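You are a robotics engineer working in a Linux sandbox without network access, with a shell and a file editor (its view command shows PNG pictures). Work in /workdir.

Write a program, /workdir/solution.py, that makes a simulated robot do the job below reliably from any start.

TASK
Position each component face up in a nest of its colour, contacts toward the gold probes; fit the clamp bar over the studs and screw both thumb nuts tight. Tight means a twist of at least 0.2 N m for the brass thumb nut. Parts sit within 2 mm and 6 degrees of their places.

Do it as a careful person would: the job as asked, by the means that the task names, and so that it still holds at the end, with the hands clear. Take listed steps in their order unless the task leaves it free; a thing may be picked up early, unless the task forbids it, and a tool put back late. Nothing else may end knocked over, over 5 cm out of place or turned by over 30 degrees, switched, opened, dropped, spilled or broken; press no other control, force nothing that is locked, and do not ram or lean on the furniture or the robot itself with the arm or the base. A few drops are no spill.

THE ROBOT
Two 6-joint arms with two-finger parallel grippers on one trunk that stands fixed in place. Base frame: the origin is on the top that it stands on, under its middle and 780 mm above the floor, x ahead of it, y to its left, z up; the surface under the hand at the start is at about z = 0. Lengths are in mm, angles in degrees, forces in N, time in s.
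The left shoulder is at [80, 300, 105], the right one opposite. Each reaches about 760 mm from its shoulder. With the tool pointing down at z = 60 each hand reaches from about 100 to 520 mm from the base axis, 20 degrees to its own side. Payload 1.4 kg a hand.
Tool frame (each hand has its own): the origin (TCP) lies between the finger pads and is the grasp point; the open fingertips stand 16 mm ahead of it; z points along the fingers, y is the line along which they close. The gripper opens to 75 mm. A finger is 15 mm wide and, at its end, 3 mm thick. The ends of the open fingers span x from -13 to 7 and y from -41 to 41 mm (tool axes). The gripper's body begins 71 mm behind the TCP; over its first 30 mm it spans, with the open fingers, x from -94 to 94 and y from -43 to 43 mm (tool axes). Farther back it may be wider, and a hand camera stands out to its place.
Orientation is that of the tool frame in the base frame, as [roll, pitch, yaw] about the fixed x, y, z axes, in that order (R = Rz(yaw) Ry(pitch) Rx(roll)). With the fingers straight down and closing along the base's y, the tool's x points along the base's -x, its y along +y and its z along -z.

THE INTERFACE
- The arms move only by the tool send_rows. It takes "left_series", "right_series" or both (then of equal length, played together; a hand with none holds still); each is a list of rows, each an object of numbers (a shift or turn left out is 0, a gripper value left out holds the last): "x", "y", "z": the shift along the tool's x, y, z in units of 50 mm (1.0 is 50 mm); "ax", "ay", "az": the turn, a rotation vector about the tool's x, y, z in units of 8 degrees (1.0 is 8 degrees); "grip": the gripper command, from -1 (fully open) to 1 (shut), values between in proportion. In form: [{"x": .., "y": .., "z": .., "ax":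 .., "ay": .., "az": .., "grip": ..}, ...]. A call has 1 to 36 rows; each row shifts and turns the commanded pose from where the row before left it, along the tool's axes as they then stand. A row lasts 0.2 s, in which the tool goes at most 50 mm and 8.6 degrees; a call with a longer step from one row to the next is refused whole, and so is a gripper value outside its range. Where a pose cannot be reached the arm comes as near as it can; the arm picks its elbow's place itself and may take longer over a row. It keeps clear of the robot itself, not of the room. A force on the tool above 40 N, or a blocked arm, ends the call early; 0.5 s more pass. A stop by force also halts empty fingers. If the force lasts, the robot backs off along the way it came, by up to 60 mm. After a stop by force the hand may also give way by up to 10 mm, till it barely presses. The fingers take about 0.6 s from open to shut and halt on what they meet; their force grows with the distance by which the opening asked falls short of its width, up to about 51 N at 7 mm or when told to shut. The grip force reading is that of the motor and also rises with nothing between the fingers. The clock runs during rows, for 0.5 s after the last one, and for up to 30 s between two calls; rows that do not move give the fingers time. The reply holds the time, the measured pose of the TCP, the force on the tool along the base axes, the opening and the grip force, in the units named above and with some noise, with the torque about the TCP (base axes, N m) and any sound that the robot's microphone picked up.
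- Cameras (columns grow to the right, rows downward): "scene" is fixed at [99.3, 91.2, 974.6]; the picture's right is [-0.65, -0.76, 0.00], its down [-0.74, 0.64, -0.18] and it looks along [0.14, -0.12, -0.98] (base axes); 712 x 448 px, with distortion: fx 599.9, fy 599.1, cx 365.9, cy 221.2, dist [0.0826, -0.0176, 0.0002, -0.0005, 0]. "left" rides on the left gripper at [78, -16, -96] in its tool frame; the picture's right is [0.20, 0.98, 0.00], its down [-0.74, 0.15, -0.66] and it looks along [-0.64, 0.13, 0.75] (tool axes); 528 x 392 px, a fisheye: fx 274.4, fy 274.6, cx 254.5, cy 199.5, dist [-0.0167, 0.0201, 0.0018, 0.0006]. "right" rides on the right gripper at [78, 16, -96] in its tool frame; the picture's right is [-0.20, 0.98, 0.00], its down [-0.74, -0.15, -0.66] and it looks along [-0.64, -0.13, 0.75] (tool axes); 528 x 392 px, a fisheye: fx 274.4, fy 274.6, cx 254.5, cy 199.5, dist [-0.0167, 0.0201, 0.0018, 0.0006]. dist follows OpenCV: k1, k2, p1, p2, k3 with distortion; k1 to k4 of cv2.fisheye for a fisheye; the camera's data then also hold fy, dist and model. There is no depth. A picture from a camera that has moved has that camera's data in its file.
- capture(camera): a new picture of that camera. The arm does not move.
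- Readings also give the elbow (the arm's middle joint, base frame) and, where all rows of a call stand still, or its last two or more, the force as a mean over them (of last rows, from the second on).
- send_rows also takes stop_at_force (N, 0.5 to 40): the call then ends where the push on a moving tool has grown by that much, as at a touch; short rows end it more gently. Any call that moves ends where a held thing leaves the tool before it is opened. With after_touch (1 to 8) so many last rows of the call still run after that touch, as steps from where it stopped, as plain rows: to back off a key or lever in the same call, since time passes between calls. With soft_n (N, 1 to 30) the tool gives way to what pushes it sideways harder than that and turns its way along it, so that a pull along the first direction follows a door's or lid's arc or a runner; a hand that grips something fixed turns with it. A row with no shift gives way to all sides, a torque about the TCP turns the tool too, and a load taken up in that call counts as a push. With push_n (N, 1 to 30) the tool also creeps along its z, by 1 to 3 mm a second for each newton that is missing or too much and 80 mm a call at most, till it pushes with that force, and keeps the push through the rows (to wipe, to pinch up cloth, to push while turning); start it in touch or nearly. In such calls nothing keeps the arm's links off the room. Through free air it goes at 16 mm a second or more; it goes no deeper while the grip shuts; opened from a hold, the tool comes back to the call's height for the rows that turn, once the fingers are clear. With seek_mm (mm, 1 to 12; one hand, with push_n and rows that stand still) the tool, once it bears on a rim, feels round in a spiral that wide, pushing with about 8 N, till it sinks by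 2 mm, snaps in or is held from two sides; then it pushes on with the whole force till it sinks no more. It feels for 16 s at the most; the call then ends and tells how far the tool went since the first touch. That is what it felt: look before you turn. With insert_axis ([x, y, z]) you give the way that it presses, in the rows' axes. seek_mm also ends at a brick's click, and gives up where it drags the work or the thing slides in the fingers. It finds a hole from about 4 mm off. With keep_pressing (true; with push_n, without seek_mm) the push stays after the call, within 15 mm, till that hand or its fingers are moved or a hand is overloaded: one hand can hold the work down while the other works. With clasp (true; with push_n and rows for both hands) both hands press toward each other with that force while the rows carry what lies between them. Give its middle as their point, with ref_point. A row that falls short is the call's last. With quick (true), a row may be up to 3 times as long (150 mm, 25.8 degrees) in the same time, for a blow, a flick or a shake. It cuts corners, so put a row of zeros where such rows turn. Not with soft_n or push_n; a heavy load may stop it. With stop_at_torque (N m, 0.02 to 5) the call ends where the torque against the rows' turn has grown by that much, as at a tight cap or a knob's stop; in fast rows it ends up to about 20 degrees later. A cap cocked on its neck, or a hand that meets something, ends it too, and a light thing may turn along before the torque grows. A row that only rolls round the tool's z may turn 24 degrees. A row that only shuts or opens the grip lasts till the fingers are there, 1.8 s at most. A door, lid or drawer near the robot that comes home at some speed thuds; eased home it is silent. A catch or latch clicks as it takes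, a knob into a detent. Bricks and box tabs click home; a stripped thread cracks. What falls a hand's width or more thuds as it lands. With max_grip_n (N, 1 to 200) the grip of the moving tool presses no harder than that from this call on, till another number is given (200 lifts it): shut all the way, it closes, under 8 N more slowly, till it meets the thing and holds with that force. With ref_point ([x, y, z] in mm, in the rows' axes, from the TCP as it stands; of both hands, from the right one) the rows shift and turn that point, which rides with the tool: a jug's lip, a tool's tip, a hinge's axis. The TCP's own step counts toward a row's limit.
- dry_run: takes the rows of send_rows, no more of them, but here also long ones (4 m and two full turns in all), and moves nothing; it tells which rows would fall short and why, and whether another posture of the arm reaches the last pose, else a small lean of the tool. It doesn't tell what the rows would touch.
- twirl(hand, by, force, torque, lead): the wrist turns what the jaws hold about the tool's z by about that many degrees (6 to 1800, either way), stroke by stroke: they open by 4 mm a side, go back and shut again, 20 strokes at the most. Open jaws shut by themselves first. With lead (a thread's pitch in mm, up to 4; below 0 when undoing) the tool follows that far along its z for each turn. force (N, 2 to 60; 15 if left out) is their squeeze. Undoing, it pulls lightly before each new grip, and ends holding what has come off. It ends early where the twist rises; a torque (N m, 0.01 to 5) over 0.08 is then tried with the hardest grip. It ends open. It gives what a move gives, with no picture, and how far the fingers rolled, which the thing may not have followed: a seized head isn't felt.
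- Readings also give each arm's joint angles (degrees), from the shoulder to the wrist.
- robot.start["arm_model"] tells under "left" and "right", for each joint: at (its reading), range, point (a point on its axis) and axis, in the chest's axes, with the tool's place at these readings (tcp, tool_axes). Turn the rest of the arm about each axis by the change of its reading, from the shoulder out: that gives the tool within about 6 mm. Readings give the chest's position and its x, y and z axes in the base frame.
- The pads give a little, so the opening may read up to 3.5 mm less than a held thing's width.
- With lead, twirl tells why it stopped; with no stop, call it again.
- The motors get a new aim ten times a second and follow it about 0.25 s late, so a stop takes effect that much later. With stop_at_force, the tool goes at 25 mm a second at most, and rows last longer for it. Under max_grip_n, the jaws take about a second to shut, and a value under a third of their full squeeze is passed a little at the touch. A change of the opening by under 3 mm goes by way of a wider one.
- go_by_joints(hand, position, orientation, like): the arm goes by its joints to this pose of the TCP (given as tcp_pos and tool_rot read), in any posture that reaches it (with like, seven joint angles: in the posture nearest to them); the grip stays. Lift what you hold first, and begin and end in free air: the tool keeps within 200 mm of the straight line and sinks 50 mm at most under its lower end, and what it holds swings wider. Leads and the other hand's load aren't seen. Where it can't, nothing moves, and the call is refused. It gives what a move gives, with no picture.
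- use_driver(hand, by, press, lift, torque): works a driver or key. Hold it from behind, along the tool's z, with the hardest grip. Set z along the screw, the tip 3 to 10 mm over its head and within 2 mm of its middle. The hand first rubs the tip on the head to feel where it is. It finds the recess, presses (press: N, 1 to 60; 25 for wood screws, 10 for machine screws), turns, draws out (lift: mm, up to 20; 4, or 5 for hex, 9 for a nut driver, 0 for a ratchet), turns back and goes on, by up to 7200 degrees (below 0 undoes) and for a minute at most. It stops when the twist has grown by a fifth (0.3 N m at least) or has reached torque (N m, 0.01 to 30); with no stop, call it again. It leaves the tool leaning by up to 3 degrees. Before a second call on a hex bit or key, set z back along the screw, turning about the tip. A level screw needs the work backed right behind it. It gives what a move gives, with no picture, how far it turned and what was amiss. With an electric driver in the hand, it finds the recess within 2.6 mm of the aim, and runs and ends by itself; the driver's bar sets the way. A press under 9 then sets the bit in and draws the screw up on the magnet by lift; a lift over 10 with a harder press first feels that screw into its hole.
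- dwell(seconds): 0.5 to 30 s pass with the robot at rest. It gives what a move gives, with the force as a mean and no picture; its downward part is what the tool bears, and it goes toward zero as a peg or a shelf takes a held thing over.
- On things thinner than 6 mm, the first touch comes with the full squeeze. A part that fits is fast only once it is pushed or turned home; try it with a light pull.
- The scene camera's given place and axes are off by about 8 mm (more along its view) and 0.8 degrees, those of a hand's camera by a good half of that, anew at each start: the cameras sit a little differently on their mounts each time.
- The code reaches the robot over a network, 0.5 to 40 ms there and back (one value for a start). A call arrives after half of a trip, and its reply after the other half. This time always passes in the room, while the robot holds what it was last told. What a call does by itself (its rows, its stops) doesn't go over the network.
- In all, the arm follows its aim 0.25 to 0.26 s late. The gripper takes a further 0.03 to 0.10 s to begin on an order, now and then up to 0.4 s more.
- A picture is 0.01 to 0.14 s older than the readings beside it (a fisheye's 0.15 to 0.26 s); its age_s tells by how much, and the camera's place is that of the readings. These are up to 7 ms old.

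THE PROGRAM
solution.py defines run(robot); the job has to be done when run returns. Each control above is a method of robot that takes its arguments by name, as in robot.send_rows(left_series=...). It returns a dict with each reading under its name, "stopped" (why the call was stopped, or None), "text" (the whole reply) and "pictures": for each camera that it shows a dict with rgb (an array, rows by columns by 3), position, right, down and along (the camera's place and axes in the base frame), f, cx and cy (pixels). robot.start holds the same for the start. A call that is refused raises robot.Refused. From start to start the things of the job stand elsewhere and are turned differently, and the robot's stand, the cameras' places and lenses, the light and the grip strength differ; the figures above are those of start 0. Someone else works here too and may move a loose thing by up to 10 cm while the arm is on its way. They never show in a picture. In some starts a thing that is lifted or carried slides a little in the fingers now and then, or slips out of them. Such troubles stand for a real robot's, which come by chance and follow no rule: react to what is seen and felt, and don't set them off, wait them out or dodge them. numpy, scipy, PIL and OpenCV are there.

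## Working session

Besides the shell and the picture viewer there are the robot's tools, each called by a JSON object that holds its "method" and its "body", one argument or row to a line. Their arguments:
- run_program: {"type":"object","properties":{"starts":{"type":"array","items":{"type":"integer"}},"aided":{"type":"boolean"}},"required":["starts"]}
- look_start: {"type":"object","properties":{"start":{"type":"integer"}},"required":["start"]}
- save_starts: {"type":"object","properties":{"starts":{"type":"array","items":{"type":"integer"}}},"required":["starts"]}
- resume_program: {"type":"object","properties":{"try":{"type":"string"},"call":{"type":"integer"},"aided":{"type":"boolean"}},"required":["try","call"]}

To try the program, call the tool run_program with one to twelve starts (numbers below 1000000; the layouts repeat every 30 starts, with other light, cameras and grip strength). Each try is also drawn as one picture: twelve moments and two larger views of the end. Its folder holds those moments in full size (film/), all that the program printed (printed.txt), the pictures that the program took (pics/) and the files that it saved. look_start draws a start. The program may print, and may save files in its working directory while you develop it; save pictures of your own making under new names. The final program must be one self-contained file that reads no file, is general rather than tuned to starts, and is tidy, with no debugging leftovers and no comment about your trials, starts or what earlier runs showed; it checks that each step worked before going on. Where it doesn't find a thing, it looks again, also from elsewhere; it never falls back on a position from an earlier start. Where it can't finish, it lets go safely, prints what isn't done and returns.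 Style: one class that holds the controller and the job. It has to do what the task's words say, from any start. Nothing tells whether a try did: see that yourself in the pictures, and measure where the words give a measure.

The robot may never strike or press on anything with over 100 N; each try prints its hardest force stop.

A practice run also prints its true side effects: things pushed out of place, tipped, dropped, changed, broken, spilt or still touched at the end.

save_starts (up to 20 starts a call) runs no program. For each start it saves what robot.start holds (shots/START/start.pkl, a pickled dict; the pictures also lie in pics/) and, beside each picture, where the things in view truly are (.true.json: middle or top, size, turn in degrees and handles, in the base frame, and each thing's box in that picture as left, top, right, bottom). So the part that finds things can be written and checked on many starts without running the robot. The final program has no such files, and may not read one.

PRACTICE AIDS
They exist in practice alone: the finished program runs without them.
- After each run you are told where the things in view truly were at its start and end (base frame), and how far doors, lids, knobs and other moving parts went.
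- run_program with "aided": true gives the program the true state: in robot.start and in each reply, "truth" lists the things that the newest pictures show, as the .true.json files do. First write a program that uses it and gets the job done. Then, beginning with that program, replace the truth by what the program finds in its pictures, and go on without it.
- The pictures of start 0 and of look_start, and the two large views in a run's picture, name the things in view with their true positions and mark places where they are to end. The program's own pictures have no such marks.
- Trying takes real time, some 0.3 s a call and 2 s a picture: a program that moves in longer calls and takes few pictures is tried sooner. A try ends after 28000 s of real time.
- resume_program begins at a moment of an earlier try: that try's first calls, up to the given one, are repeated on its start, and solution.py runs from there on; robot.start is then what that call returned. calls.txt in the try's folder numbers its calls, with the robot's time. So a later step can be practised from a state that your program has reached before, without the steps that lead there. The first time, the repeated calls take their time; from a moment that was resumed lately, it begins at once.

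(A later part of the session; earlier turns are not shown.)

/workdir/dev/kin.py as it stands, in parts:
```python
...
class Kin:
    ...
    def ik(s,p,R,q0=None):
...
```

```bash
cd /workdir && ls runs/003_start5 runs/003_start5/pics | head -100 | tr '\n' ' '; cut -c1-260 runs/003_start5/printed.txt | head -90
```

```text
runs/003_start5: calls.txt film film.png log.pkl pics printed.txt solution.py  runs/003_start5/pics: 000_left.json 000_left.png 000_right.json 000_right.png 000_scene.json 000_scene.png 001_left.json 001_left.png 003_left.json 003_left.png 006_left.json 006_left.png 008_left.json 008_left.png 059_left.json 059_left.png 061_left.json 061_left.png 064_left.json 064_left.png 066_left.json 066_left.png 068_left.json 068_left.png 070_left.json 070_left.png 073_left.json 073_left.png 075_left.json 075_left.png 078_left.json 078_left.png 081_left.json 081_left.png 083_left.json 083_left.png 085_left.json 085_left.png 088_left.json 088_left.png 090_left.json 090_left.png 093_left.json 093_left.png 095_left.json 095_left.png 097_left.json 097_left.png 099_left.json 099_left.png 102_left.json 102_left.png /workdir/runs/003_start5 ['.link', 'solution.py', 'printed.txt', 'pics'] True ['Refused', 'start']
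snap start None 1.4
taken
dict_keys(['stopped', 'text', 'taken', 'truth', 'pictures'])
[{'name': 'test fixture', 'centre': [278.0, 140.0, 28.0], 'size': [184.0, 104.0, 57.0], 'yaw': 96.0, 'tilt': 0, 'foot_top_z': [0.0, 57.0]}, {'name': 'red component', 'centre': [274.0, 287.0, 7.0], 'size': [24.0, 26.0, 6.0], 'yaw': 166.0, 'tilt': 0, 'foot_top_z
t 4.5 cmd [330. 200. 130.] err [-1.7 -0.8  1.2] [-0.8 -0.1 -0.1] F [-1.2, 0.1, -0.2] [-0.04, -0.04, -0.03] q [17.5, 11.9, 0.0, 89.9, 77.8, 89.3, 17.5] 75.0 None [] 2.4
time: 4.5
left_tcp_pos: [328.3, 199.2, 131.2]
left_tool_rot: [-179.2, 0.1, 179.9]
left_ft_force: [-1.2, 0.1, -0.2]
left_ft_torque: [-0.04, -0.04, -0.03]
left_gripper_width: 75.0
left_finger_force: 0.0
left_joint angles: [17.5, 11.9, 0.0, 89.9, 77.8, 89.3, 17.5]
left_elbow: [131.0, 277.1, 363.0]
right_tcp_pos: [396.1, -296.4, 122.4]
right_tool_rot: [179.7, -1.6, 180.0]
right_ft_force: [-0.5, 0.2, -1.1]
right_ft_torque: [0.0, -0.02, 0.02]
right_gripper_width: 75.0
right_finger_force: 0.0
right_joint angles: [0.4, 25.9, 0.0, 73.6, 82.1, 89.7, 0.4]
right_elbow: [195.0, -298.8, 343.0]
left joints allow a turn about the tool's z of: [140.0, -100.0]
chest position: [-0.1, -0.0, 105.0]
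chest axes: [[1.0, 0.0, 0.0], [0.0, 1.0, 0.0], [0.0, 0.0, 1.0]]
snap a None 1.3
t 6.1 cmd [280. 140. 120.] err [-0.9  1.   0.5] [-0.4  0.6 -0.1] F [1.7, -0.4, 0.1] [-0.02, 0.03, 0.03] q [30.8, 8.0, 0.0, 97.2, 75.1, 89.3, 30.7] 75.0 None [] 1.2
snap b None 1.5
t 7.4 cmd [280. 140. 120.] err [-1.   1.   0.5] [-0.4  0.6 -0.1] F [0.7, 0.2, 0.9] [-0.01, 0.02, 0.0] q [30.8, 8.0, 0.0, 97.2, 75.1, 89.3, 30.7] 75.0 None [] 0.6
snap b2 None 1.2
t 8.3 cmd [281. 140. 120.] err [-2.1  0.5  0.7] [-0.4  0.6 -0.1] F [0.3, 1.7, -0.3] [-0.03, -0.01, -0.04] q [30.9, 8.0, 0.0, 97.1, 75.2, 89.3, 30.8] 75.0 None [] 0.7
t 9.3 cmd [282. 140. 120.] err [-2.7  0.7  0.6] [-0.4  0.6 -0.1] F [-1.2, 1.0, -0.5] [-0.03, 0.04, 0.0] q [30.9, 8.0, 0.0, 97.1, 75.1, 89.4, 30.8] 75.0 None [] 0.7
t 10.2 cmd [283. 140. 120.] err [-2.4 -0.1  0.9] [-0.5  0.4  0. ] F [-0.5, 0.9, -0.9] [-0.03, -0.02, 0.01] q [30.8, 8.2, 0.0, 96.8, 75.1, 89.4, 30.8] 75.0 None [] 0.7
t 11.1 cmd [284. 140. 120.] err [-1.8 -0.7  1.3] [-0.6  0.3  0. ] F [-1.1, 1.2, -2.3] [-0.03, -0.01, 0.06] q [30.7, 8.4, 0.0, 96.4, 75.2, 89.4, 30.8] 75.0 None [] 0.6
t 12.0 cmd [286. 140. 120.] err [-3.2 -0.4  0.8] [-0.5  0.4  0. ] F [-1.0, 1.5, -1.3] [-0.04, 0.05, 0.0] q [30.7, 8.6, 0.0, 96.3, 75.1, 89.4, 30.7] 75.0 None [] 1.2
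t 12.9 cmd [288. 140. 120.] err [-2.7 -1.4  1. ] [-0.6  0.3  0. ] F [-0.6, 0.7, -0.8] [-0.04, 0.01, 0.02] q [30.6, 9.1, 0.0, 95.7, 75.1, 89.4, 30.6] 75.0 None [] 0.7
t 13.8 cmd [286. 140. 120.] err [-0.9 -1.7  1.1] [-0.6  0.3 -0.1] F [0.8, -0.7, 0.2] [-0.03, 0.04, -0.01] q [30.7, 9.0, 0.0, 95.8, 75.1, 89.4, 30.6] 75.0 None [] 0.5
t 14.7 cmd [284. 140. 120.] err [ 0.5 -1.9  1. ] [-0.5  0.3 -0.1] F [0.7, -1.1, -0.8] [-0.01, 0.02, -0.03] q [30.8, 9.0, 0.0, 95.9, 75.1, 89.4, 30.6] 75.0 None [] 0.4
t 15.7 cmd [283. 140. 120.] err [-0.3 -1.3  0.2] [-0.4  0.5 -0.1] F [1.4, -0.4, 0.6] [-0.06, 0.04, 0.01] q [30.8, 8.8, 0.0, 96.2, 75.1, 89.4, 30.7] 75.0 None [] 0.5
t 16.6 cmd [282. 140. 120.] err [-0.4 -1.5  0.2] [-0.4  0.5 -0.1] F [1.7, 0.3, -0.2] [-0.04, 0.08, -0.01] q [31.0, 8.6, 0.0, 96.5, 75.1, 89.4, 30.9] 75.0 None [] 0.5
t 17.5 cmd [281. 140. 120.] err [ 0.1 -1.8  0.8] [-0.5  0.4 -0.1] F [1.0, -1.0, 0.1] [-0.04, -0.01, -0.01] q [31.1, 8.4, 0.0, 96.6, 75.1, 89.4, 31.0] 75.0 None [] 0.9
t 18.4 cmd [280. 140. 120.] err [-0.1 -1.5  0.6] [-0.4  0.5 -0.1] F [1.2, -1.2, 1.2] [-0.05, 0.03, 0.0] q [31.1, 8.2, 0.0, 96.9, 75.1, 89.4, 31.1] 75.0 None [] 0.4
t 19.3 cmd [278. 140. 120.] err [-0.6 -1.1  0.5] [-0.4  0.5 -0.1] F [1.5, -0.6, 0.5] [-0.05, 0.0, -0.01] q [31.3, 7.8, 0.0, 97.3, 75.1, 89.4, 31.3] 75.0 None [] 0.4
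t 20.2 cmd [276. 140. 120.] err [-0.1 -1.4  0.7] [-0.4  0.5  0. ] F [0.9, -1.1, 0.9] [-0.03, 0.04, 0.0] q [31.5, 7.6, 0.0, 97.6, 75.1, 89.4, 31.5] 75.0 None [] 0.4
t 21.1 cmd [280. 141. 120.] err [-2.6 -1.6  0.8] [-0.4  0.4  0. ] F [-0.9, 0.6, -1.0] [-0.04, 0.01, 0.04] q [31.2, 7.7, 0.0, 97.4, 75.1, 89.4, 31.3] 75.0 None [] 0.4
t 22.1 cmd [280. 142. 120.] err [-2.2 -2.4  1.1] [-0.5  0.4  0.1] F [-0.9, 0.2, -0.1] [-0.09, 0.02, 0.04] q [31.2, 7.7, 0.0, 97.3, 75.1, 89.4, 31.2] 75.0 None [] 0.4
t 23.0 cmd [280. 143. 120.] err [-1.6 -2.3  1.1] [-0.5  0.4  0. ] F [-0.1, -0.3, 0.2] [-0.03, 0.0, 0.0] q [30.9, 7.7, 0.0, 97.3, 75.1, 89.4, 31.0] 75.0 None [] 0.8
t 23.9 cmd [280. 144. 120.] err [-1.3 -2.9  1.1] [-0.5  0.4  0.1] F [-0.2, -0.6, 1.2] [-0.06, 0.04, 0.01] q [30.8, 7.6, 0.0, 97.3, 75.1, 89.4, 30.9] 75.0 None [] 0.4
t 24.8 cmd [280. 146. 120.] err [-1.  -3.1  1.2] [-0.4  0.4  0. ] F [0.6, -1.9, 0.3] [-0.06, -0.01, 0.02] q [30.5, 7.6, 0.0, 97.4, 75.1, 89.4, 30.5] 75.0 None [] 0.4
t 25.7 cmd [280. 148. 120.] err [-1.1 -2.8  1.2] [-0.4  0.4  0. ] F [1.1, -0.3, 0.5] [0.0, 0.02, 0.03] q [30.2, 7.3, 0.0, 97.8, 75.1, 89.4, 30.2] 75.0 None [] 0.4
t 26.6 cmd [280. 146. 120.] err [-1.5 -1.4  1.1] [-0.4  0.4 -0.1] F [0.3, -0.4, 0.3] [-0.01, 0.03, 0.02] q [30.3, 7.3, 0.0, 97.8, 75.1, 89.4, 30.3] 75.0 None [] 0.5
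t 27.5 cmd [280. 144. 120.] err [-1.8 -0.1  1. ] [-0.4  0.5 -0.1] F [-0.4, 0.2, -0.2] [-0.05, 0.02, -0.02] q [30.5, 7.4, 0.0, 97.8, 75.1, 89.4, 30.4] 75.0 None [] 0.4
t 28.4 cmd [280. 143. 120.] err [-2.1 -0.6  1.1] [-0.4  0.4 -0.1] F [-0.1, 1.0, 0.1] [-0.03, 0.0, -0.02] q [30.7, 7.4, 0.0, 97.6, 75.1, 89.4, 30.6] 75.0 None [] 0.9
t 29.4 cmd [280. 142. 120.] err [-2.   0.4  1.1] [-0.4  0.4 -0.1] F [-0.5, 1.7, 0.3] [-0.01, 0.04, 0.03] q [30.7, 7.4, 0.0, 97.6, 75.1, 89.4, 30.6] 75.0 None [] 0.5
t 30.3 cmd [280. 141. 120.] err [-1.7  0.   1.7] [-0.5  0.3 -0.1] F [-1.1, 1.4, -0.9] [-0.01, 0.03, -0.02] q [30.9, 7.6, 0.0, 97.4, 75.1, 89.4, 30.8] 75.0 None [] 0.5
t 31.2 cmd [280. 140. 120.] err [-1.4 -0.8  1.9] [-0.5  0.3 -0.1] F [-0.9, 1.1, -0.9] [-0.06, 0.05, 0.02] q [31.2, 7.8, 0.0, 97.1, 75.1, 89.4, 31.1] 75.0 None [] 0.5
t 32.1 cmd [280. 138. 120.] err [-1.6 -0.2  1.9] [-0.6  0.2 -0.1] F [-1.1, 0.1, -0.6] [-0.05, 0.01, 0.01] q [31.4, 7.8, 0.0, 97.0, 75.1, 89.4, 31.4] 75.0 None [] 0.4
t 33.0 cmd [280. 136. 120.] err [-1.3  0.2  1.1] [-0.5  0.3 -0.1] F [-0.7, 0.8, -0.6] [-0.06, 0.04, -0.03] q [31.6, 8.2, 0.0, 96.8, 75.1, 89.4, 31.6] 75.0 None [] 0.4
t 33.9 cmd [280. 140. 121.] err [-0.7 -2.5  0. ] [-0.5  0.3  0. ] F [0.8, -0.3, 0.6] [-0.05, 0.03, 0.02] q [31.4, 8.1, 0.0, 96.8, 75.1, 89.4, 31.4] 75.0 None [] 0.8
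t 34.8 cmd [280. 140. 122.] err [-0.9 -2.3 -0.7] [-0.5  0.3  0. ] F [0.6, -0.6, 0.3] [-0.06, 0.01, 0.01] q [31.3, 8.1, 0.0, 96.8, 75.2, 89.4, 31.4] 75.0 None [] 0.4
t 35.7 cmd [280. 140. 123.] err [-1.5 -1.8 -1.1] [-0.4  0.5  0. ] F [-0.1, 0.0, 0.5] [0.0, 0.02, 0.01] q [31.3, 8.1, 0.0, 96.8, 75.4, 89.4, 31.4] 75.0 None [] 0.4
t 36.7 cmd [280. 140. 124.] err [-1.5 -1.8 -1.1] [-0.4  0.5  0. ] F [-0.1, 0.1, -0.6] [-0.05, 0.0, -0.01] q [31.4, 8.1, 0.0, 96.5, 75.6, 89.4, 31.4] 75.0 None [] 0.4
t 37.6 cmd [280. 140. 126.] err [-1.9 -1.1 -1.6] [-0.3  0.6  0. ] F [-0.4, 0.3, -0.3] [-0.05, -0.01, 0.04] q [31.3, 8.0, 0.0, 96.3, 76.0, 89.4, 31.3] 75.0 None [] 0.4
t 38.5 cmd [280. 140. 128.] err [-1.9 -1.2 -1.4] [-0.4  0.5  0. ] F [0.1, -0.3, -1.2] [-0.04, 0.04, -0.01] q [31.3, 7.9, 0.0, 95.9, 76.5, 89.4, 31.3] 75.0 None [] 0.4
t 39.4 cmd [280. 140. 126.] err [-1.6 -1.3  0.5] [-0.4  0.4  0. ] F [-0.9, -0.1, -0.6] [-0.04, 0.02, 0.0] q [31.3, 7.9, 0.0, 95.9, 76.4, 89.4, 31.3] 75.0 None [] 0.8
t 40.3 cmd [280. 140. 124.] err [-1.5 -1.6  1.2] [-0.4  0.4  0. ] F [1.5, -0.3, 1.5] [-0.03, 0.03, 0.0] q [31.3, 7.9, 0.0, 96.1, 76.0, 89.4, 31.3] 75.0 None [] 0.4
t 41.2 cmd [280. 140. 123.] err [-1.4 -1.5  1.3] [-0.5  0.3  0. ] F [-0.1, -0.6, -0.6] [0.0, 0.0, 0.02] q [31.3, 7.9, 0.0, 96.4, 75.8, 89.4, 31.3] 75.0 None [] 0.4
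t 42.1 cmd [280. 140. 122.] err [-1.3 -1.7  1.2] [-0.5  0.3  0. ] F [0.1, 0.8, -0.8] [-0.03, 0.05, 0.0] q [31.3, 7.9, 0.0, 96.6, 75.6, 89.4, 31.3] 75.0 None [] 0.4
t 43.0 cmd [280. 140. 121.] err [-1.4 -1.5  1.4] [-0.5  0.3  0. ] F [0.6, -0.6, 0.2] [0.0, 0.03, 0.06] q [31.3, 7.9, 0.0, 96.8, 75.3, 89.4, 31.3] 75.0 None [] 0.4
t 44.0 cmd [280. 140. 120.] err [-0.6 -1.7  2.2] [-0.5  0.2  0. ] F [-0.5, -0.6, -1.8] [-0.02, 0.02, 0.03] q [31.3, 7.9, 0.0, 96.8, 75.2, 89.4, 31.3] 75.0 None [] 0.4
t 44.9 cmd [280. 140. 118.] err [-0.6 -2.   1.9] [-0.5  0.2  0. ] F [0.3, -1.8, 0.3] [0.0, 0.06, -0.02] q [31.3, 7.9, 0.0, 97.3, 74.7, 89.4, 31.3] 75.0 None [] 0.8
t 45.8 cmd [280. 140. 116.] err [-0.5 -2.4  2.7] [-0.6  0.1  0. ] F [-0.8, 0.0, 0.5] [-0.04, 0.02, 0.04] q [31.4, 7.9, 0.0, 97.6, 74.3, 89.4, 31.3] 75.0 None [] 0.4
t 46.9 cmd [280. 140.  80.] err [-0.9 -2.2  3.7] [-0.6  0.1  0. ] F [-0.1, -0.6, 0.7] [-0.02, 0.06, 0.01] q [31.4, 8.6, 0.0, 104.8, 66.4, 89.4, 31.4] 75.0 None [] 0.6
snap c None 1.1
t 48.0 cmd [300. 140.  62.] err [-3.4 -0.6  2.1] [-0.3  0.5  0.1] F [-1.0, -0.1, 0.5] [-0.02, 0.02, 0.0] q [29.5, 12.9, 0.0, 104.2, 63.1, 89.5, 29.5] 75.0 None [] 0.5
snap d None 1.1
t 49.6 cmd [300. 140.  80.] err [-0.5 -1.1 -2.4] [-0.2  0.3  0. ] F [0.1, -0.2, -1.5] [-0.03, 0.0, -0.03] q [29.5, 12.8, 0.0, 101.2, 66.2, 89.7, 29.5] 29.6 None [] 0.7
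snap e None 1.3
t 51.3 cmd [300. 140.  80.] err [-0.6 -1.4 -1.7] [-0.2  0.1  0. ] F [-0.5, 0.4, -0.4] [-0.05, 0.01, -0.02] q [29.5, 12.6, 0.0, 101.2, 66.2, 89.7, 29.5] 0.0 None [] 0.8
snap f None 1.0
t 52.6 cmd [330. 140.  80.] err [-5.8  0.2  0.3] [ 0.2 -5.3 -0.1] F [-2.0, 0.7, -0.5] [0.03, -0.02, 0.01] q [23.9, 34.2, 0.0, 76.6, 87.4, 82.3, 22.6] 75.0 None [] 0.7
snap g None 1.3
t 53.8 cmd [330. 140.  50.] err [-3.9 -0.6  2.4] [ 0.2 -5.2 -0.1] F [-0.1, -0.5, 0.1] [0.03, 0.03, 0.02] q [23.9, 35.9, 0.0, 80.3, 82.0, 82.3, 22.6] 75.0 None [] 0.7
snap g2 None 1.3
t 55.3 cmd [330.  70.  90.] err [-7.  -1.3  1.7] [-0.5 -4.4 -0.5] F [0.0, -0.6, 0.2] [-0.04, 0.0, -0.03] q [38.0, 21.5, 0.0, 85.9, 68.8, 92.3, 37.4] 75.0 None [] 0.8
snap h None 1.2
t 56.9 cmd [250.  70.  90.] err [-8.2 -0.9 -5.4] [-0.2 -4.5 -0.2] F [1.1, -1.2, 1.2] [0.02, 0.0, -0.04] q [59.0, -4.4, 0.0, 118.7, 49.2, 114.8, 55.2] 75.0 None [] 0.7
snap i None 1.6
t 58.2 cmd [250. 140.  90.] err [-8.4 -3.1 -6.5] [-0.2 -4.5  0. ] F [-0.6, -1.1, 0.8] [0.04, 0.02, 0.06] q [56.0, -23.2, 0.0, 136.2, 42.1, 121.7, 48.9] 75.0 None [] 0.6
```

```bash
cd /workdir && cat > dev/mont.py <<'EOF'
import sys,cv2,numpy as np
def mont(ims,cols=3,scale=1,labels=None,out='dev/v.png'):
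    ims=[cv2.resize(i,None,fx=scale,fy=scale,interpolation=cv2.INTER_CUBIC if scale>1 else cv2.INTER_AREA) for i in ims]
    h=max(i.shape[0] for i in ims);w=max(i.shape[1] for i in ims)
    ims=[cv2.copyMakeBorder(i,0,h-i.shape[0],0,w-i.shape[1],cv2.BORDER_CONSTANT) for i in ims]
    if labels:
        for i,l in zip(ims,labels): cv2.putText(i,str(l),(4,16),0,0.55,(0,255,255),1,cv2.LINE_AA)
    while len(ims)%cols: ims.append(ims[0]*0)
    cv2.imwrite(out,np.vstack([np.hstack(ims[i:i+cols]) for i in range(0,len(ims),cols)]))
EOF
python3 -c "
import pickle,sys
sys.path.insert(0,'dev')
from mont import *
L=pickle.load(open('runs/003_start5/log.pkl','rb'))
D={t:r for t,r,c in L}
print(list(D))
k=['b','c','d','e','f','g2','h','i2','k']
mont([D[t]['pictures']['left']['rgb'][...,::-1].copy() for t in k],3,1,k)
"
```

```text
['start', 'a', 'b', 'b2', 'c', 'd', 'e', 'f', 'g', 'g2', 'h', 'i', 'i2', 'j', 'k', 'l', 'm', 'n', 'o', 'p', 'q', 'r', 's']
```

View /workdir/dev/v.png

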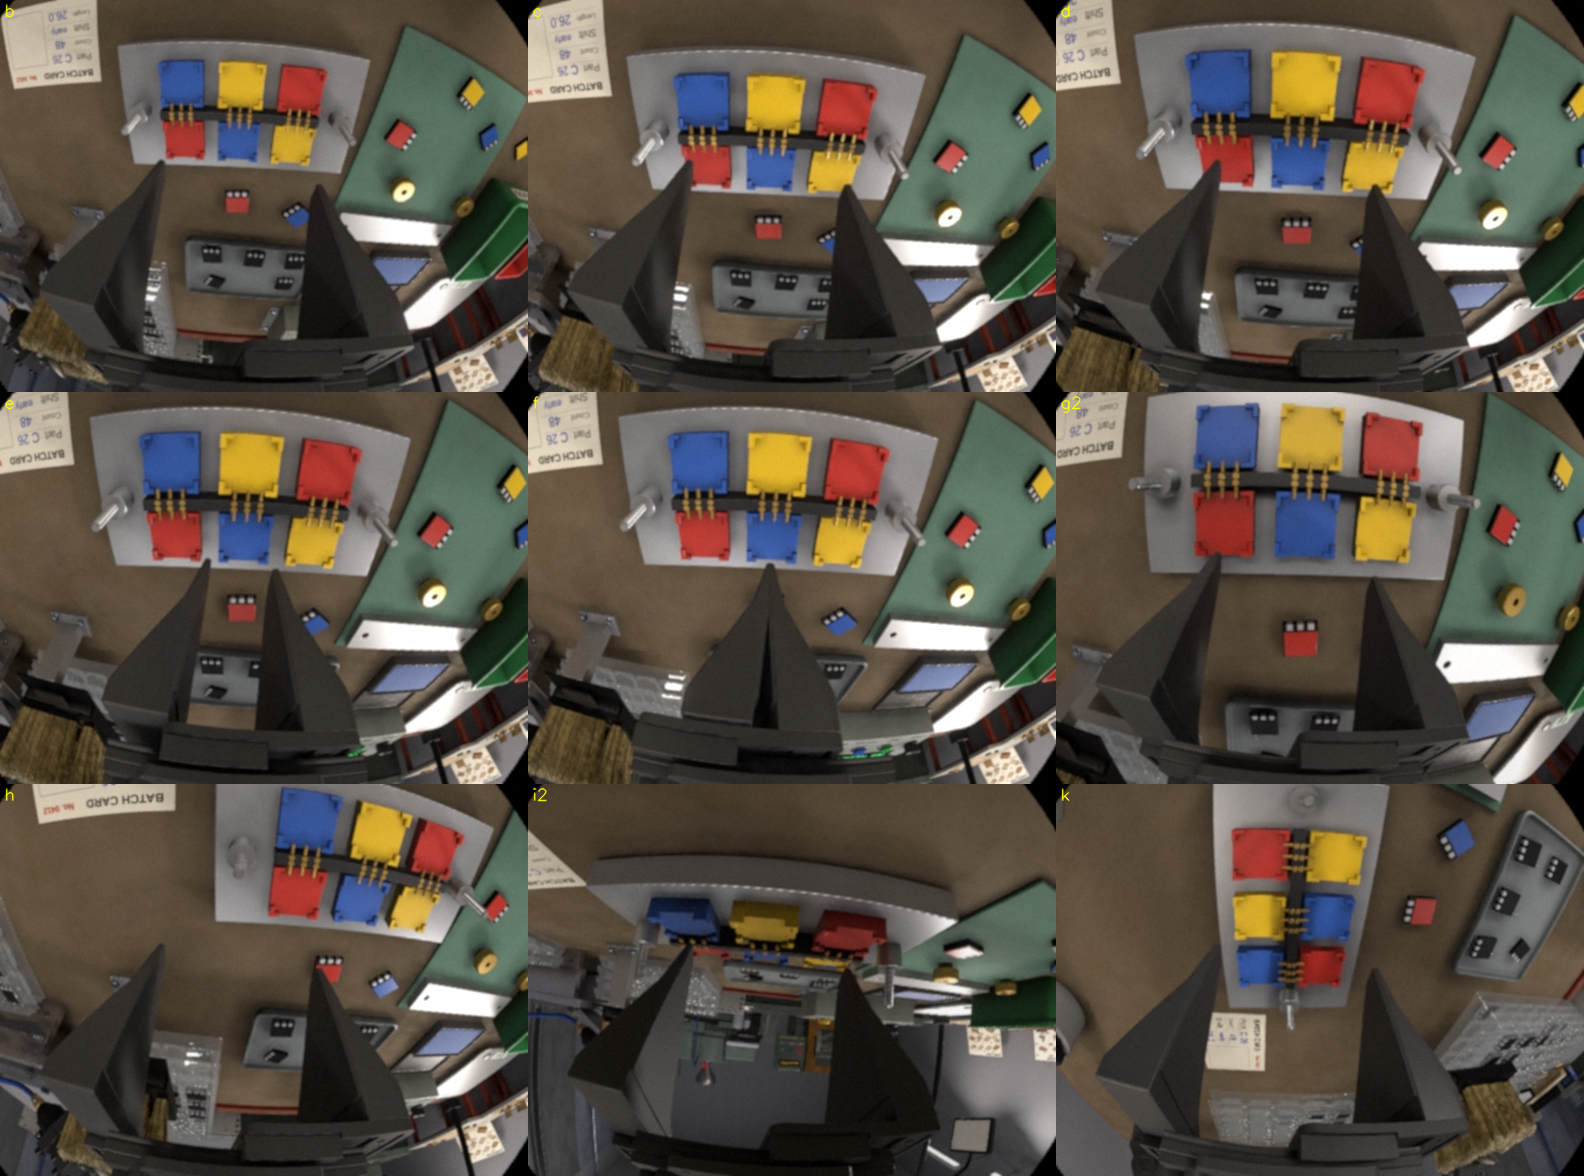

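```bash
cd /workdir && python3 -c "
import pickle,sys
sys.path.insert(0,'dev')
from mont import *
L=pickle.load(open('runs/003_start5/log.pkl','rb'))
D={t:r['pictures']['left']['rgb'][...,::-1].copy() for t,r,c in L}
mont([D['d'][30:200,70:420],D['g2'][0:180,70:430],D['i2'][60:240,50:410]],1,3.2)
mont([D[k][:260] for k in 'nopqrs'],3,1,list('nopqrs'),'dev/v2.png')
"
```

```text
(no output)
```

View /workdir/dev/v.png

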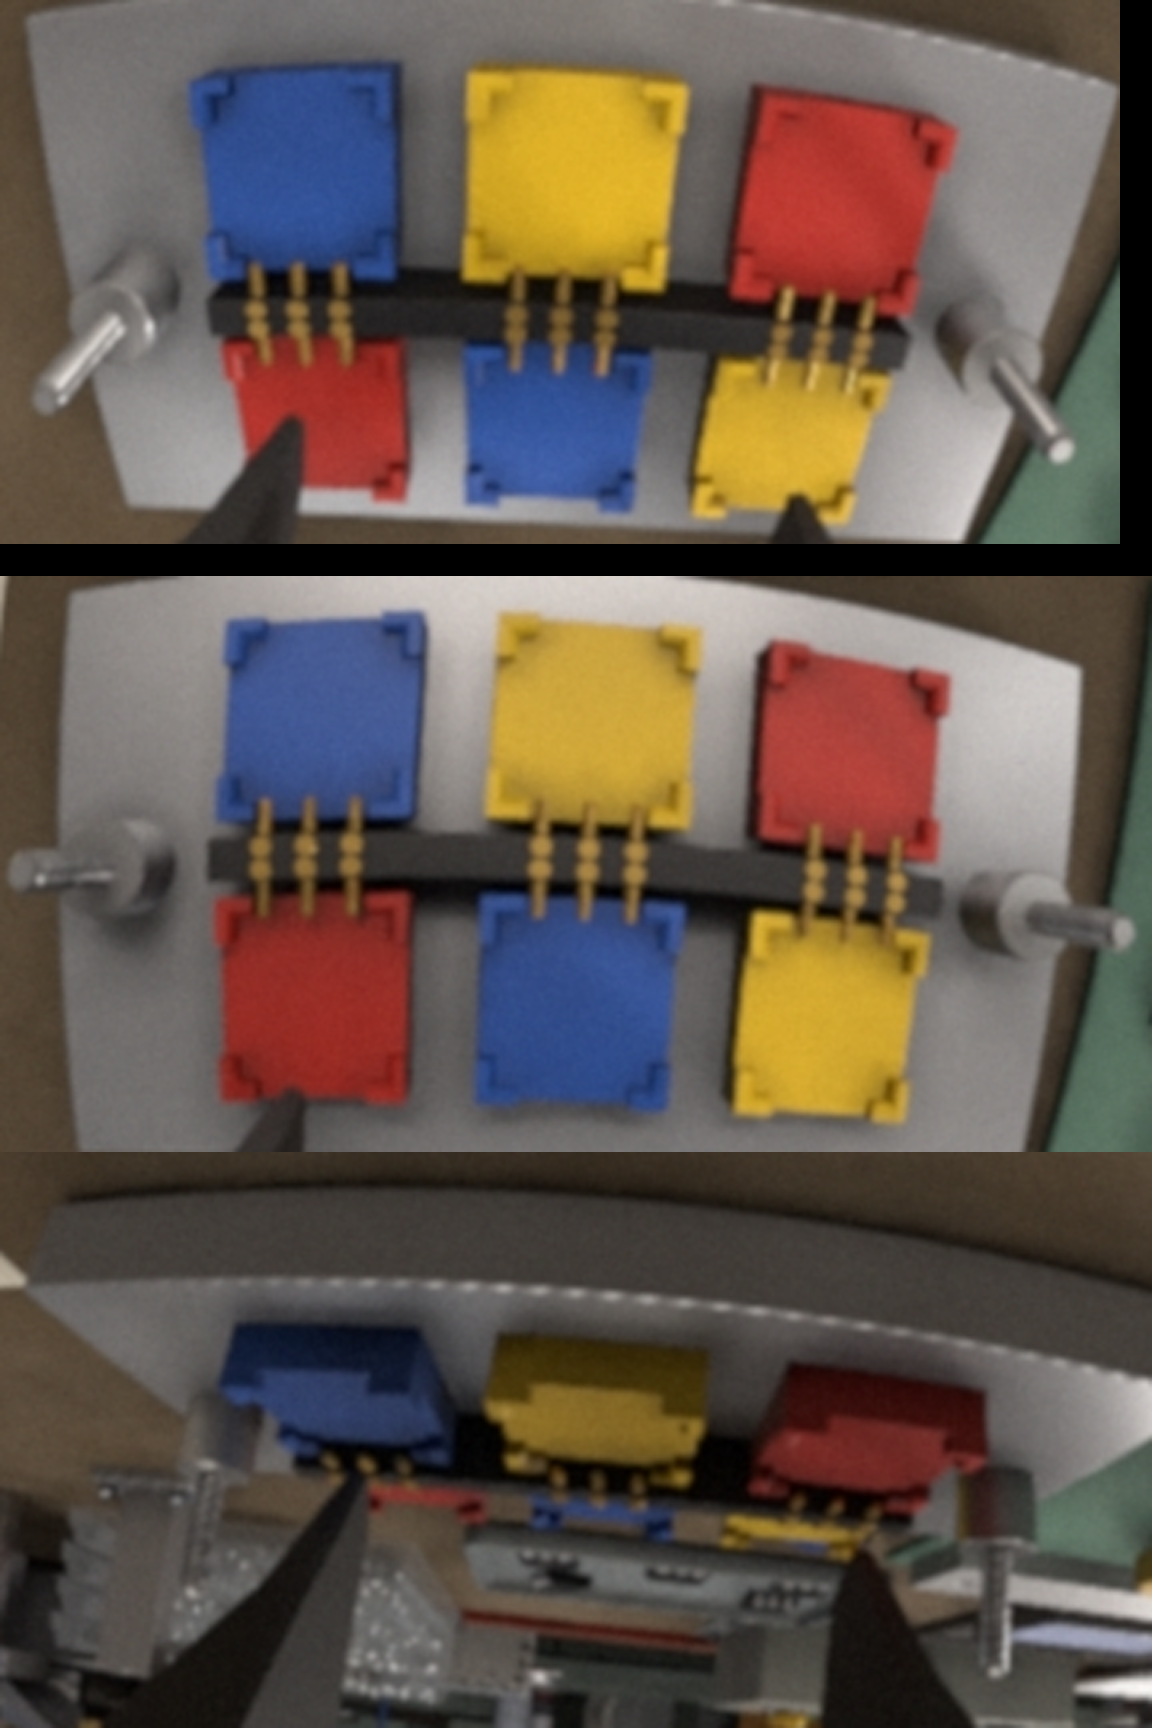

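View /workdir/dev/v2.png

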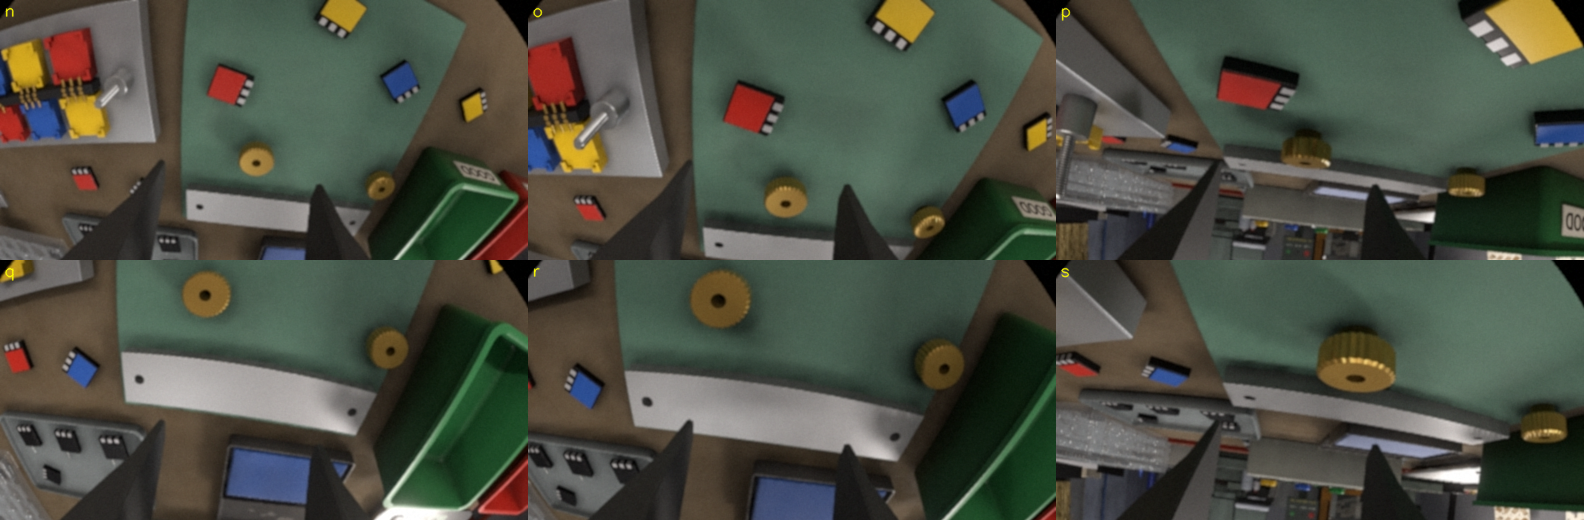

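```bash
cd /workdir && cat > dev/vis.py <<'EOF'
import numpy as np, cv2, pickle
from scipy.spatial.transform import Rotation as Rot
from scipy.optimize import least_squares
from scipy.ndimage import map_coordinates
np.set_printoptions(precision=2,suppress=True,linewidth=200)
def T(R=np.eye(3),p=(0,0,0)):
    M=np.eye(4);M[:3,:3]=R;M[:3,3]=p;return M
def Rz(a): return Rot.from_euler('z',a,degrees=True).as_matrix()
def ap(M,P): return np.asarray(P)@M[:3,:3].T+M[:3,3]
def ex(v): return T(Rot.from_rotvec(np.radians(v[3:6])).as_matrix(),v[:3])
def lg(M): return np.r_[M[:3,3],np.degrees(Rot.from_matrix(M[:3,:3]).as_rotvec())]
inv=np.linalg.inv
def campose(c):
    return T(Rot.from_matrix(np.c_[c['right'],c['down'],c['along']]).as_matrix(),c['position'])
def proj(c,P):
    P=np.asarray(P,float);k=c['dist']
    if c['model']=='fisheye':
        r=np.hypot(P[...,0],P[...,1])+1e-9;t=np.arctan2(r,P[...,2]);t2=t*t
        s=t*(1+t2*(k[0]+t2*(k[1]+t2*(k[2]+t2*k[3]))))/r
        x,y=P[...,0]*s,P[...,1]*s
    else:
        a,b=P[...,0]/P[...,2],P[...,1]/P[...,2];r2=a*a+b*b
        s=1+r2*(k[0]+r2*(k[1]+r2*k[4]))
        x=a*s+2*k[2]*a*b+k[3]*(r2+2*a*a);y=b*s+k[2]*(r2+2*b*b)+2*k[3]*a*b
    return np.stack([c['f']*x+c['cx'],c['fy']*y+c['cy']],-1)
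def rays(c,uv):
    uv=np.asarray(uv,float).reshape(-1,1,2)
    K=np.array([[c['f'],0,c['cx']],[0,c['fy'],c['cy']],[0,0,1]])
    u=(cv2.fisheye.undistortPoints if c['model']=='fisheye' else cv2.undistortPoints)(uv,K,np.array(c['dist'],float)).reshape(-1,2)
    d=np.c_[u,np.ones(len(u))];return d/np.linalg.norm(d,axis=1,keepdims=True)
def ortho(c,M,xs,ys,z):
    X,Y=np.meshgrid(xs,ys);uv=proj(c,ap(M,np.stack([X,Y,X*0+z],-1))).astype(np.float32)
    return cv2.remap(c['rgb'],uv[...,0],uv[...,1],cv2.INTER_CUBIC)
EOF
cat > dev/m1.py <<'EOF'
from vis import *
L=pickle.load(open('../runs/003_start5/log.pkl','rb'))
D={t:r['pictures']['left'] for t,r,c in L}
def px(t,x,y):
    o={'d':(70,30,0),'g2':(70,0,576),'i2':(50,60,1152)}[t]
    return [(x+.5)/3.2-.5+o[0],(y-o[2]+.5)/3.2-.5+o[1]]
# fixture frame: x = picture right (base +y), y = picture up (base -x)
names=dict(h0=12,pitch=42,a=15.5,y0=5,y1=38,h1=20,h2=23,sx=75,hc=30,hs=57)
def pts(p):
    return [('d',(28,18),(-92,52,p['h0'])),('d',(1117,88),(92,52,p['h0'])),('d',(127,505),(-92,-52,p['h0'])),('d',(966,540),(92,-52,p['h0'])),
    ('g2',(70,592),(-92,52,p['h0'])),('g2',(1081,667),(92,52,p['h0'])),
    ('i2',(28,1283),(-92,52,p['h0'])),('i2',(60,1205),(-92,52,0)),
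    ('d',(48,402),(-p['sx'],0,p['hs'])),('d',(1061,451),(p['sx'],0,p['hs'])),('g2',(27,873),(-p['sx'],0,p['hs'])),('g2',(1118,933),(p['sx'],0,p['hs'])),('i2',(996,1672),(p['sx'],0,p['hs'])),
    ('d',(113,323),(-p['sx'],0,p['hc'])),('d',(1003,369),(p['sx'],0,p['hc'])),('g2',(1038,917),(p['sx'],0,p['hc'])),('i2',(997,1541),(p['sx'],0,p['hc'])),
    ('d',(191,84),(-p['pitch']-p['a'],p['y1'],p['h2'])),('d',(957,128),(p['pitch']+p['a'],p['y1'],p['h2'])),('d',(688,88),(p['a'],p['y1'],p['h2'])),
    ('d',(462,280),(-p['a'],p['y0'],p['h2'])),('d',(665,290),(p['a'],p['y0'],p['h2'])),('d',(466,504),(-p['a'],-p['y1'],p['h2'])),('d',(633,510),(p['a'],-p['y1'],p['h2'])),('d',(848,521),(p['pitch']+p['a'],-p['y1'],p['h2'])),
    ('g2',(226,620),(-p['pitch']-p['a'],p['y1'],p['h2'])),('g2',(950,677),(p['pitch']+p['a'],p['y1'],p['h2'])),('g2',(702,629),(p['a'],p['y1'],p['h2'])),('g2',(500,613),(-p['a'],p['y1'],p['h2'])),
    ('g2',(486,819),(-p['a'],p['y0'],p['h2'])),('g2',(691,829),(p['a'],p['y0'],p['h2'])),('g2',(476,1106),(-p['a'],-p['y1'],p['h2'])),('g2',(668,1111),(p['a'],-p['y1'],p['h2'])),('g2',(906,1122),(p['pitch']+p['a'],-p['y1'],p['h2'])),('g2',(222,1101),(-p['pitch']-p['a'],-p['y1'],p['h2'])),
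    ('i2',(234,1325),(-p['pitch']-p['a'],p['y1'],p['h0'])),('i2',(222,1381),(-p['pitch']-p['a'],p['y1'],p['h2'])),('i2',(496,1335),(-p['a'],p['y1'],p['h0'])),('i2',(709,1353),(p['a'],p['y1'],p['h0'])),('i2',(487,1401),(-p['a'],p['y1'],p['h2'])),('i2',(707,1416),(p['a'],p['y1'],p['h2'])),('i2',(986,1392),(p['pitch']+p['a'],p['y1'],p['h0'])),('i2',(598,1388),(0,p['y1'],p['h1']))]
F=T(Rz(96),[278,140,0]);ks=['d','g2','i2']
def f(x):
    p=dict(zip(names,x[18:]));M={k:inv(campose(D[k]))@F@ex(x[6*i:6*i+6]) for i,k in enumerate(ks)}
    return np.concatenate([proj(D[t],ap(M[t],P))-px(t,*uv) for t,uv,P in pts(p)])
r=least_squares(f,np.r_[np.zeros(18),list(names.values())],loss='soft_l1')
print(dict(zip(names,r.x[18:].round(2))),r.x[:18].reshape(3,6),r.fun.std())
from mont import *
ims=[]
p=dict(zip(names,r.x[18:]))
for i,k in enumerate(ks[:2]):
    M=inv(campose(D[k]))@F@ex(r.x[6*i:6*i+6])
    ims.append(ortho(D[k],M,np.arange(-65,65,.1),np.arange(45,-20,-.1),p['h2'])[...,::-1].copy())
mont(ims,1,1,out='v.png')
EOF
cd dev && python3 m1.py
```

```text
{'h0': np.float64(16.3), 'pitch': np.float64(42.39), 'a': np.float64(15.62), 'y0': np.float64(6.06), 'y1': np.float64(39.22), 'h1': np.float64(23.77), 'h2': np.float64(26.52), 'sx': np.float64(76.99), 'hc': np.float64(29.59), 'hs': np.float64(54.14)} [[ -9.33  -2.02   7.02   0.66   1.43   1.47]
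 [ -9.35  -1.24   6.85   0.45   1.13   1.64]
 [-10.03   1.31   8.03   0.49   2.47   0.6 ]] 0.6346243792558864
```

View /workdir/dev/v.png

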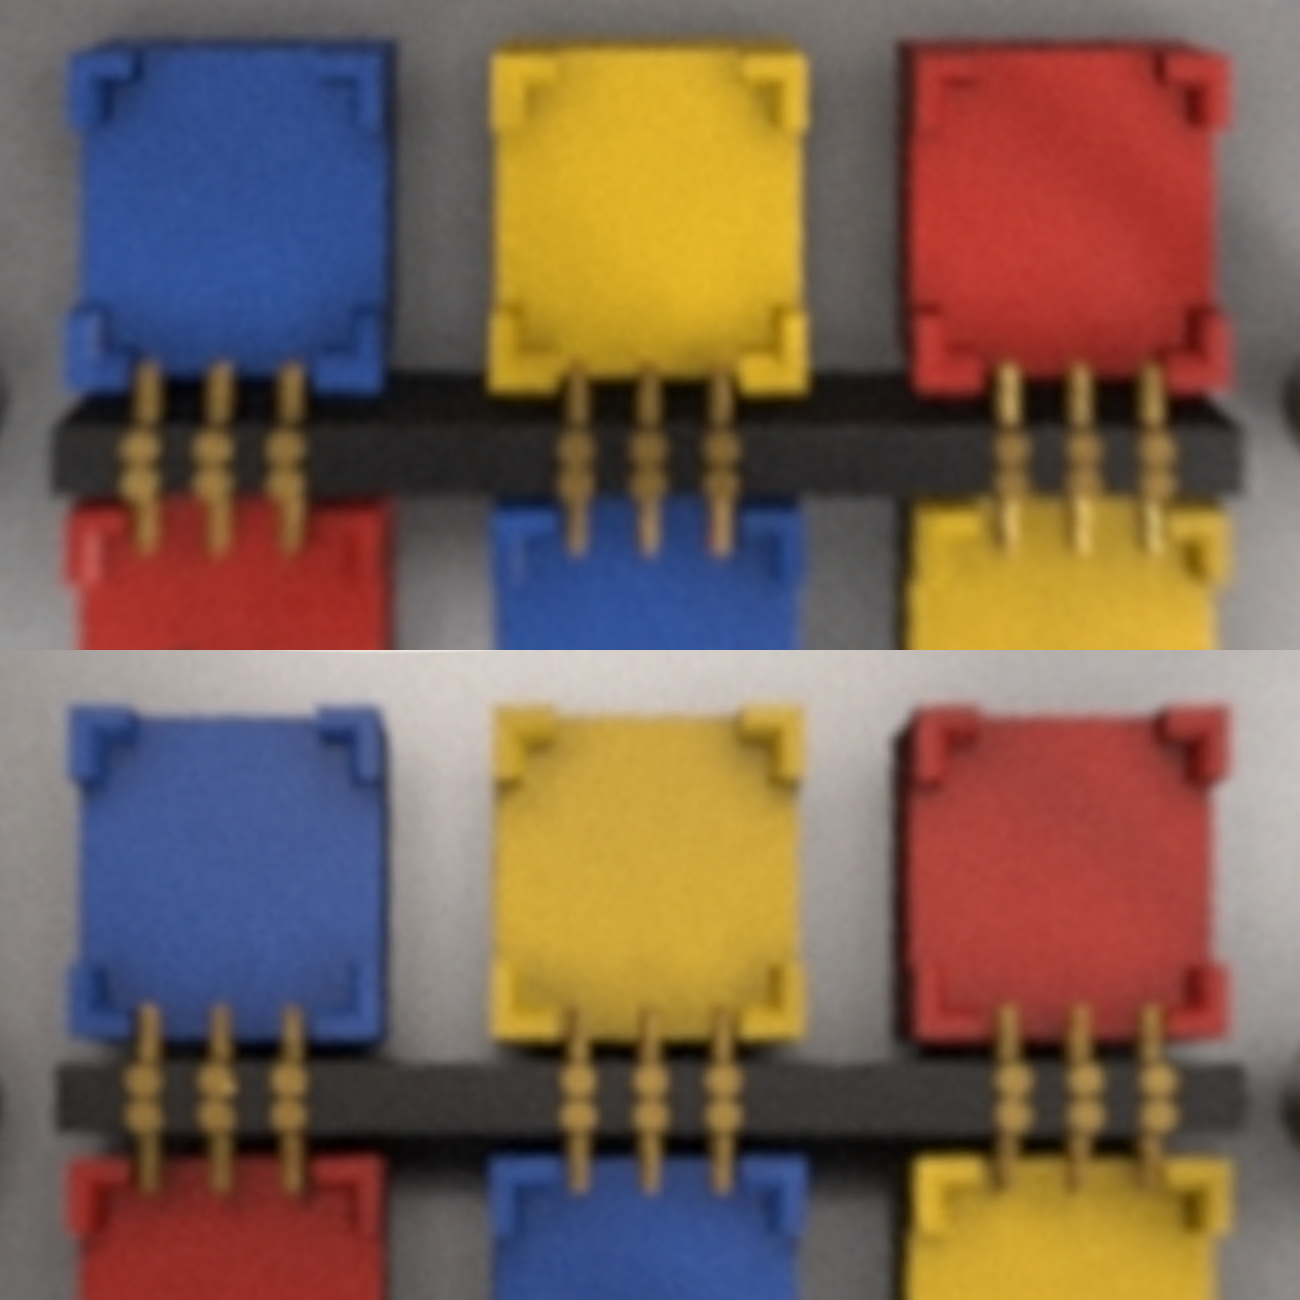

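```bash
cd /workdir && cat > dev/rig.py <<'EOF'
import numpy as np, pickle, os, sys, time
from scipy.spatial.transform import Rotation as Rot
from kin import Kin
np.set_printoptions(precision=2,suppress=True,linewidth=200)
def down(yaw=0,lean=0,side=0):
    return Rot.from_euler('z',yaw,degrees=True).as_matrix()@Rot.from_euler('yx',[-lean,side],degrees=True).as_matrix()@np.diag([-1.,1,-1])
class Rig:
    def __init__(s,robot,h='left'):
        s.robot=robot;s.h=h;s.r=robot.start;s.log=[];s.cmd=list(s.pose());s.K=Kin(robot.start['arm_model'][h],np.array([0,0,105.]))
    def pose(s):
        return np.array(s.r[s.h+'_tcp_pos']),Rot.from_euler('xyz',s.r[s.h+'_tool_rot'],degrees=True).as_matrix()
    def ok(s,p,R,m=3):
        q,e=s.K.ik(np.array(p,float),R,np.array([0,20,0,90,70,90,0.]))
        return e<0.1 and all((q[i]>s.K.rng[i,0]+m and q[i]<s.K.rng[i,1]-m) for i in (0,1,3,4,5,6)) and q[3]>25
    def show(s,tag=''):
        pp,RR=s.pose();p,R=s.cmd;r=s.r;h=s.h
        print(tag,'t',r['time'],'cmd',p,'err',pp-p,np.degrees(Rot.from_matrix(RR@R.T).as_rotvec()),'F',r[h+'_ft_force'],r[h+'_ft_torque'],'q',r[h+'_joint angles'],r[h+'_gripper_width'],r[h+'_finger_force'],r['stopped'])
    def joints(s,p,R):
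        s.r=s.robot.go_by_joints(hand=s.h,position=[float(v) for v in p],orientation=[float(v) for v in Rot.from_matrix(R).as_euler('xyz',degrees=True)])
        s.cmd=[np.array(p,float),R];s.show('J')
    def rows(s,p,R,grip=None,step=25):
        p=np.array(p,float)
        p0,R0=s.cmd
        rv=Rot.from_matrix(R0.T@R).as_rotvec()
        n=int(max(1,np.ceil(np.linalg.norm(p-p0)/step),np.ceil(np.degrees(np.linalg.norm(rv))/8)))
        rows=[]
        for i in range(n):
            Ri=R0@Rot.from_rotvec(rv*i/n).as_matrix()
            d=Ri.T@(p-p0)/n/50; a=np.degrees(rv)/n/8
            row=dict(x=d[0],y=d[1],z=d[2],ax=a[0],ay=a[1],az=a[2])
            row={k:float(v) for k,v in row.items()}
            if grip is not None: row['grip']=grip
            rows.append(row)
        s.cmd=[p,R]
        return rows
    def send(s,rows,quiet=False,**kw):
        s.r=s.robot.send_rows(**{s.h+'_series':rows},**kw)
        if not quiet: s.show()
        return s.r
    def move(s,p,R,grip=None,step=25,hold=1,quiet=False,**kw):
        return s.send(s.rows(p,R,grip,step)+[{'x':0.}]*hold,quiet,**kw)
    def snap(s,tag,cam=None):
        r=s.robot.capture(camera=cam or s.h)
        s.log.append(dict(tag=tag,pic=r['pictures'][cam or s.h],truth=r.get('truth'),r=s.r,cmd=[c.copy() for c in s.cmd],h=s.h))
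        return r
EOF
cat > solution.py <<'EOF'
import sys
sys.path.insert(0,'/workdir/dev')
from rig import *
def run(robot):
    g=Rig(robot)
    F=np.array([t for t in robot.start['truth'] if t['name']=='test fixture'][0]['centre'])
    r=robot.dry_run(left_series=[{'x':0.1},{'x':-8}]);print(r)
    g.joints(*g.pose());print(g.r['text'])
    g.move([300,300,120],down(0))
    g.move([F[0],F[1],110],down(0))
    rng=np.random.default_rng(int(F[0]))
    for k in range(4):
        tgt=np.array([F[0],F[1],100])+rng.uniform(-10,10,3)
        g.move(tgt,down(0),quiet=True);print('servo',g.pose()[0]-tgt)
        for i in range(6):
            g.move(g.cmd[0]+tgt-g.pose()[0],down(0),hold=0,quiet=True);print('   ',g.pose()[0]-tgt, g.cmd[0]-tgt)
    for k in range(6):
        tgt=np.array([F[0],F[1],100])+rng.uniform(-10,10,3)
        g.move(tgt,down(0),quiet=True);print('dither',g.pose()[0]-tgt)
        rows=[]
        for i in range(16):
            a=3*(1-i/16)
            rows+=g.rows(tgt+a*np.array([np.cos(i*1.57),np.sin(i*1.57),np.sin(i*1.1)]),down(0))
        rows+=g.rows(tgt,down(0));g.send(rows)
    g.r=robot.dwell(seconds=3);g.show('dwell')
    g.r=robot.dwell(seconds=10);g.show('dwell')
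    for w in (-1,-.2,.2,.35,1):
        g.move(g.cmd[0],g.cmd[1],grip=w,hold=4);g.snap('w')
    n=0
    az=np.degrees(np.arctan2(F[1]-300,F[0]-60))
    for yaw in np.r_[np.linspace(0,105,7),np.linspace(100,-105,16),np.linspace(-100,0,7)]+az:
        for _ in range(100):
            R=down(yaw,rng.uniform(-12,20),rng.uniform(-12,12))
            p=np.array([F[0],F[1],0])+[*rng.uniform(-60,60,2),rng.uniform(88,130)]-R[:,0]*[25,25,0]
            if g.ok(p,R): break
        else: continue
        g.move(p,R,grip=float(rng.choice([-1,-1,-.2,.3,1])),hold=4);g.snap('c')
    pickle.dump(dict(log=g.log,start=robot.start),open('log.pkl','wb'))
EOF
```

```text
(no output)
```

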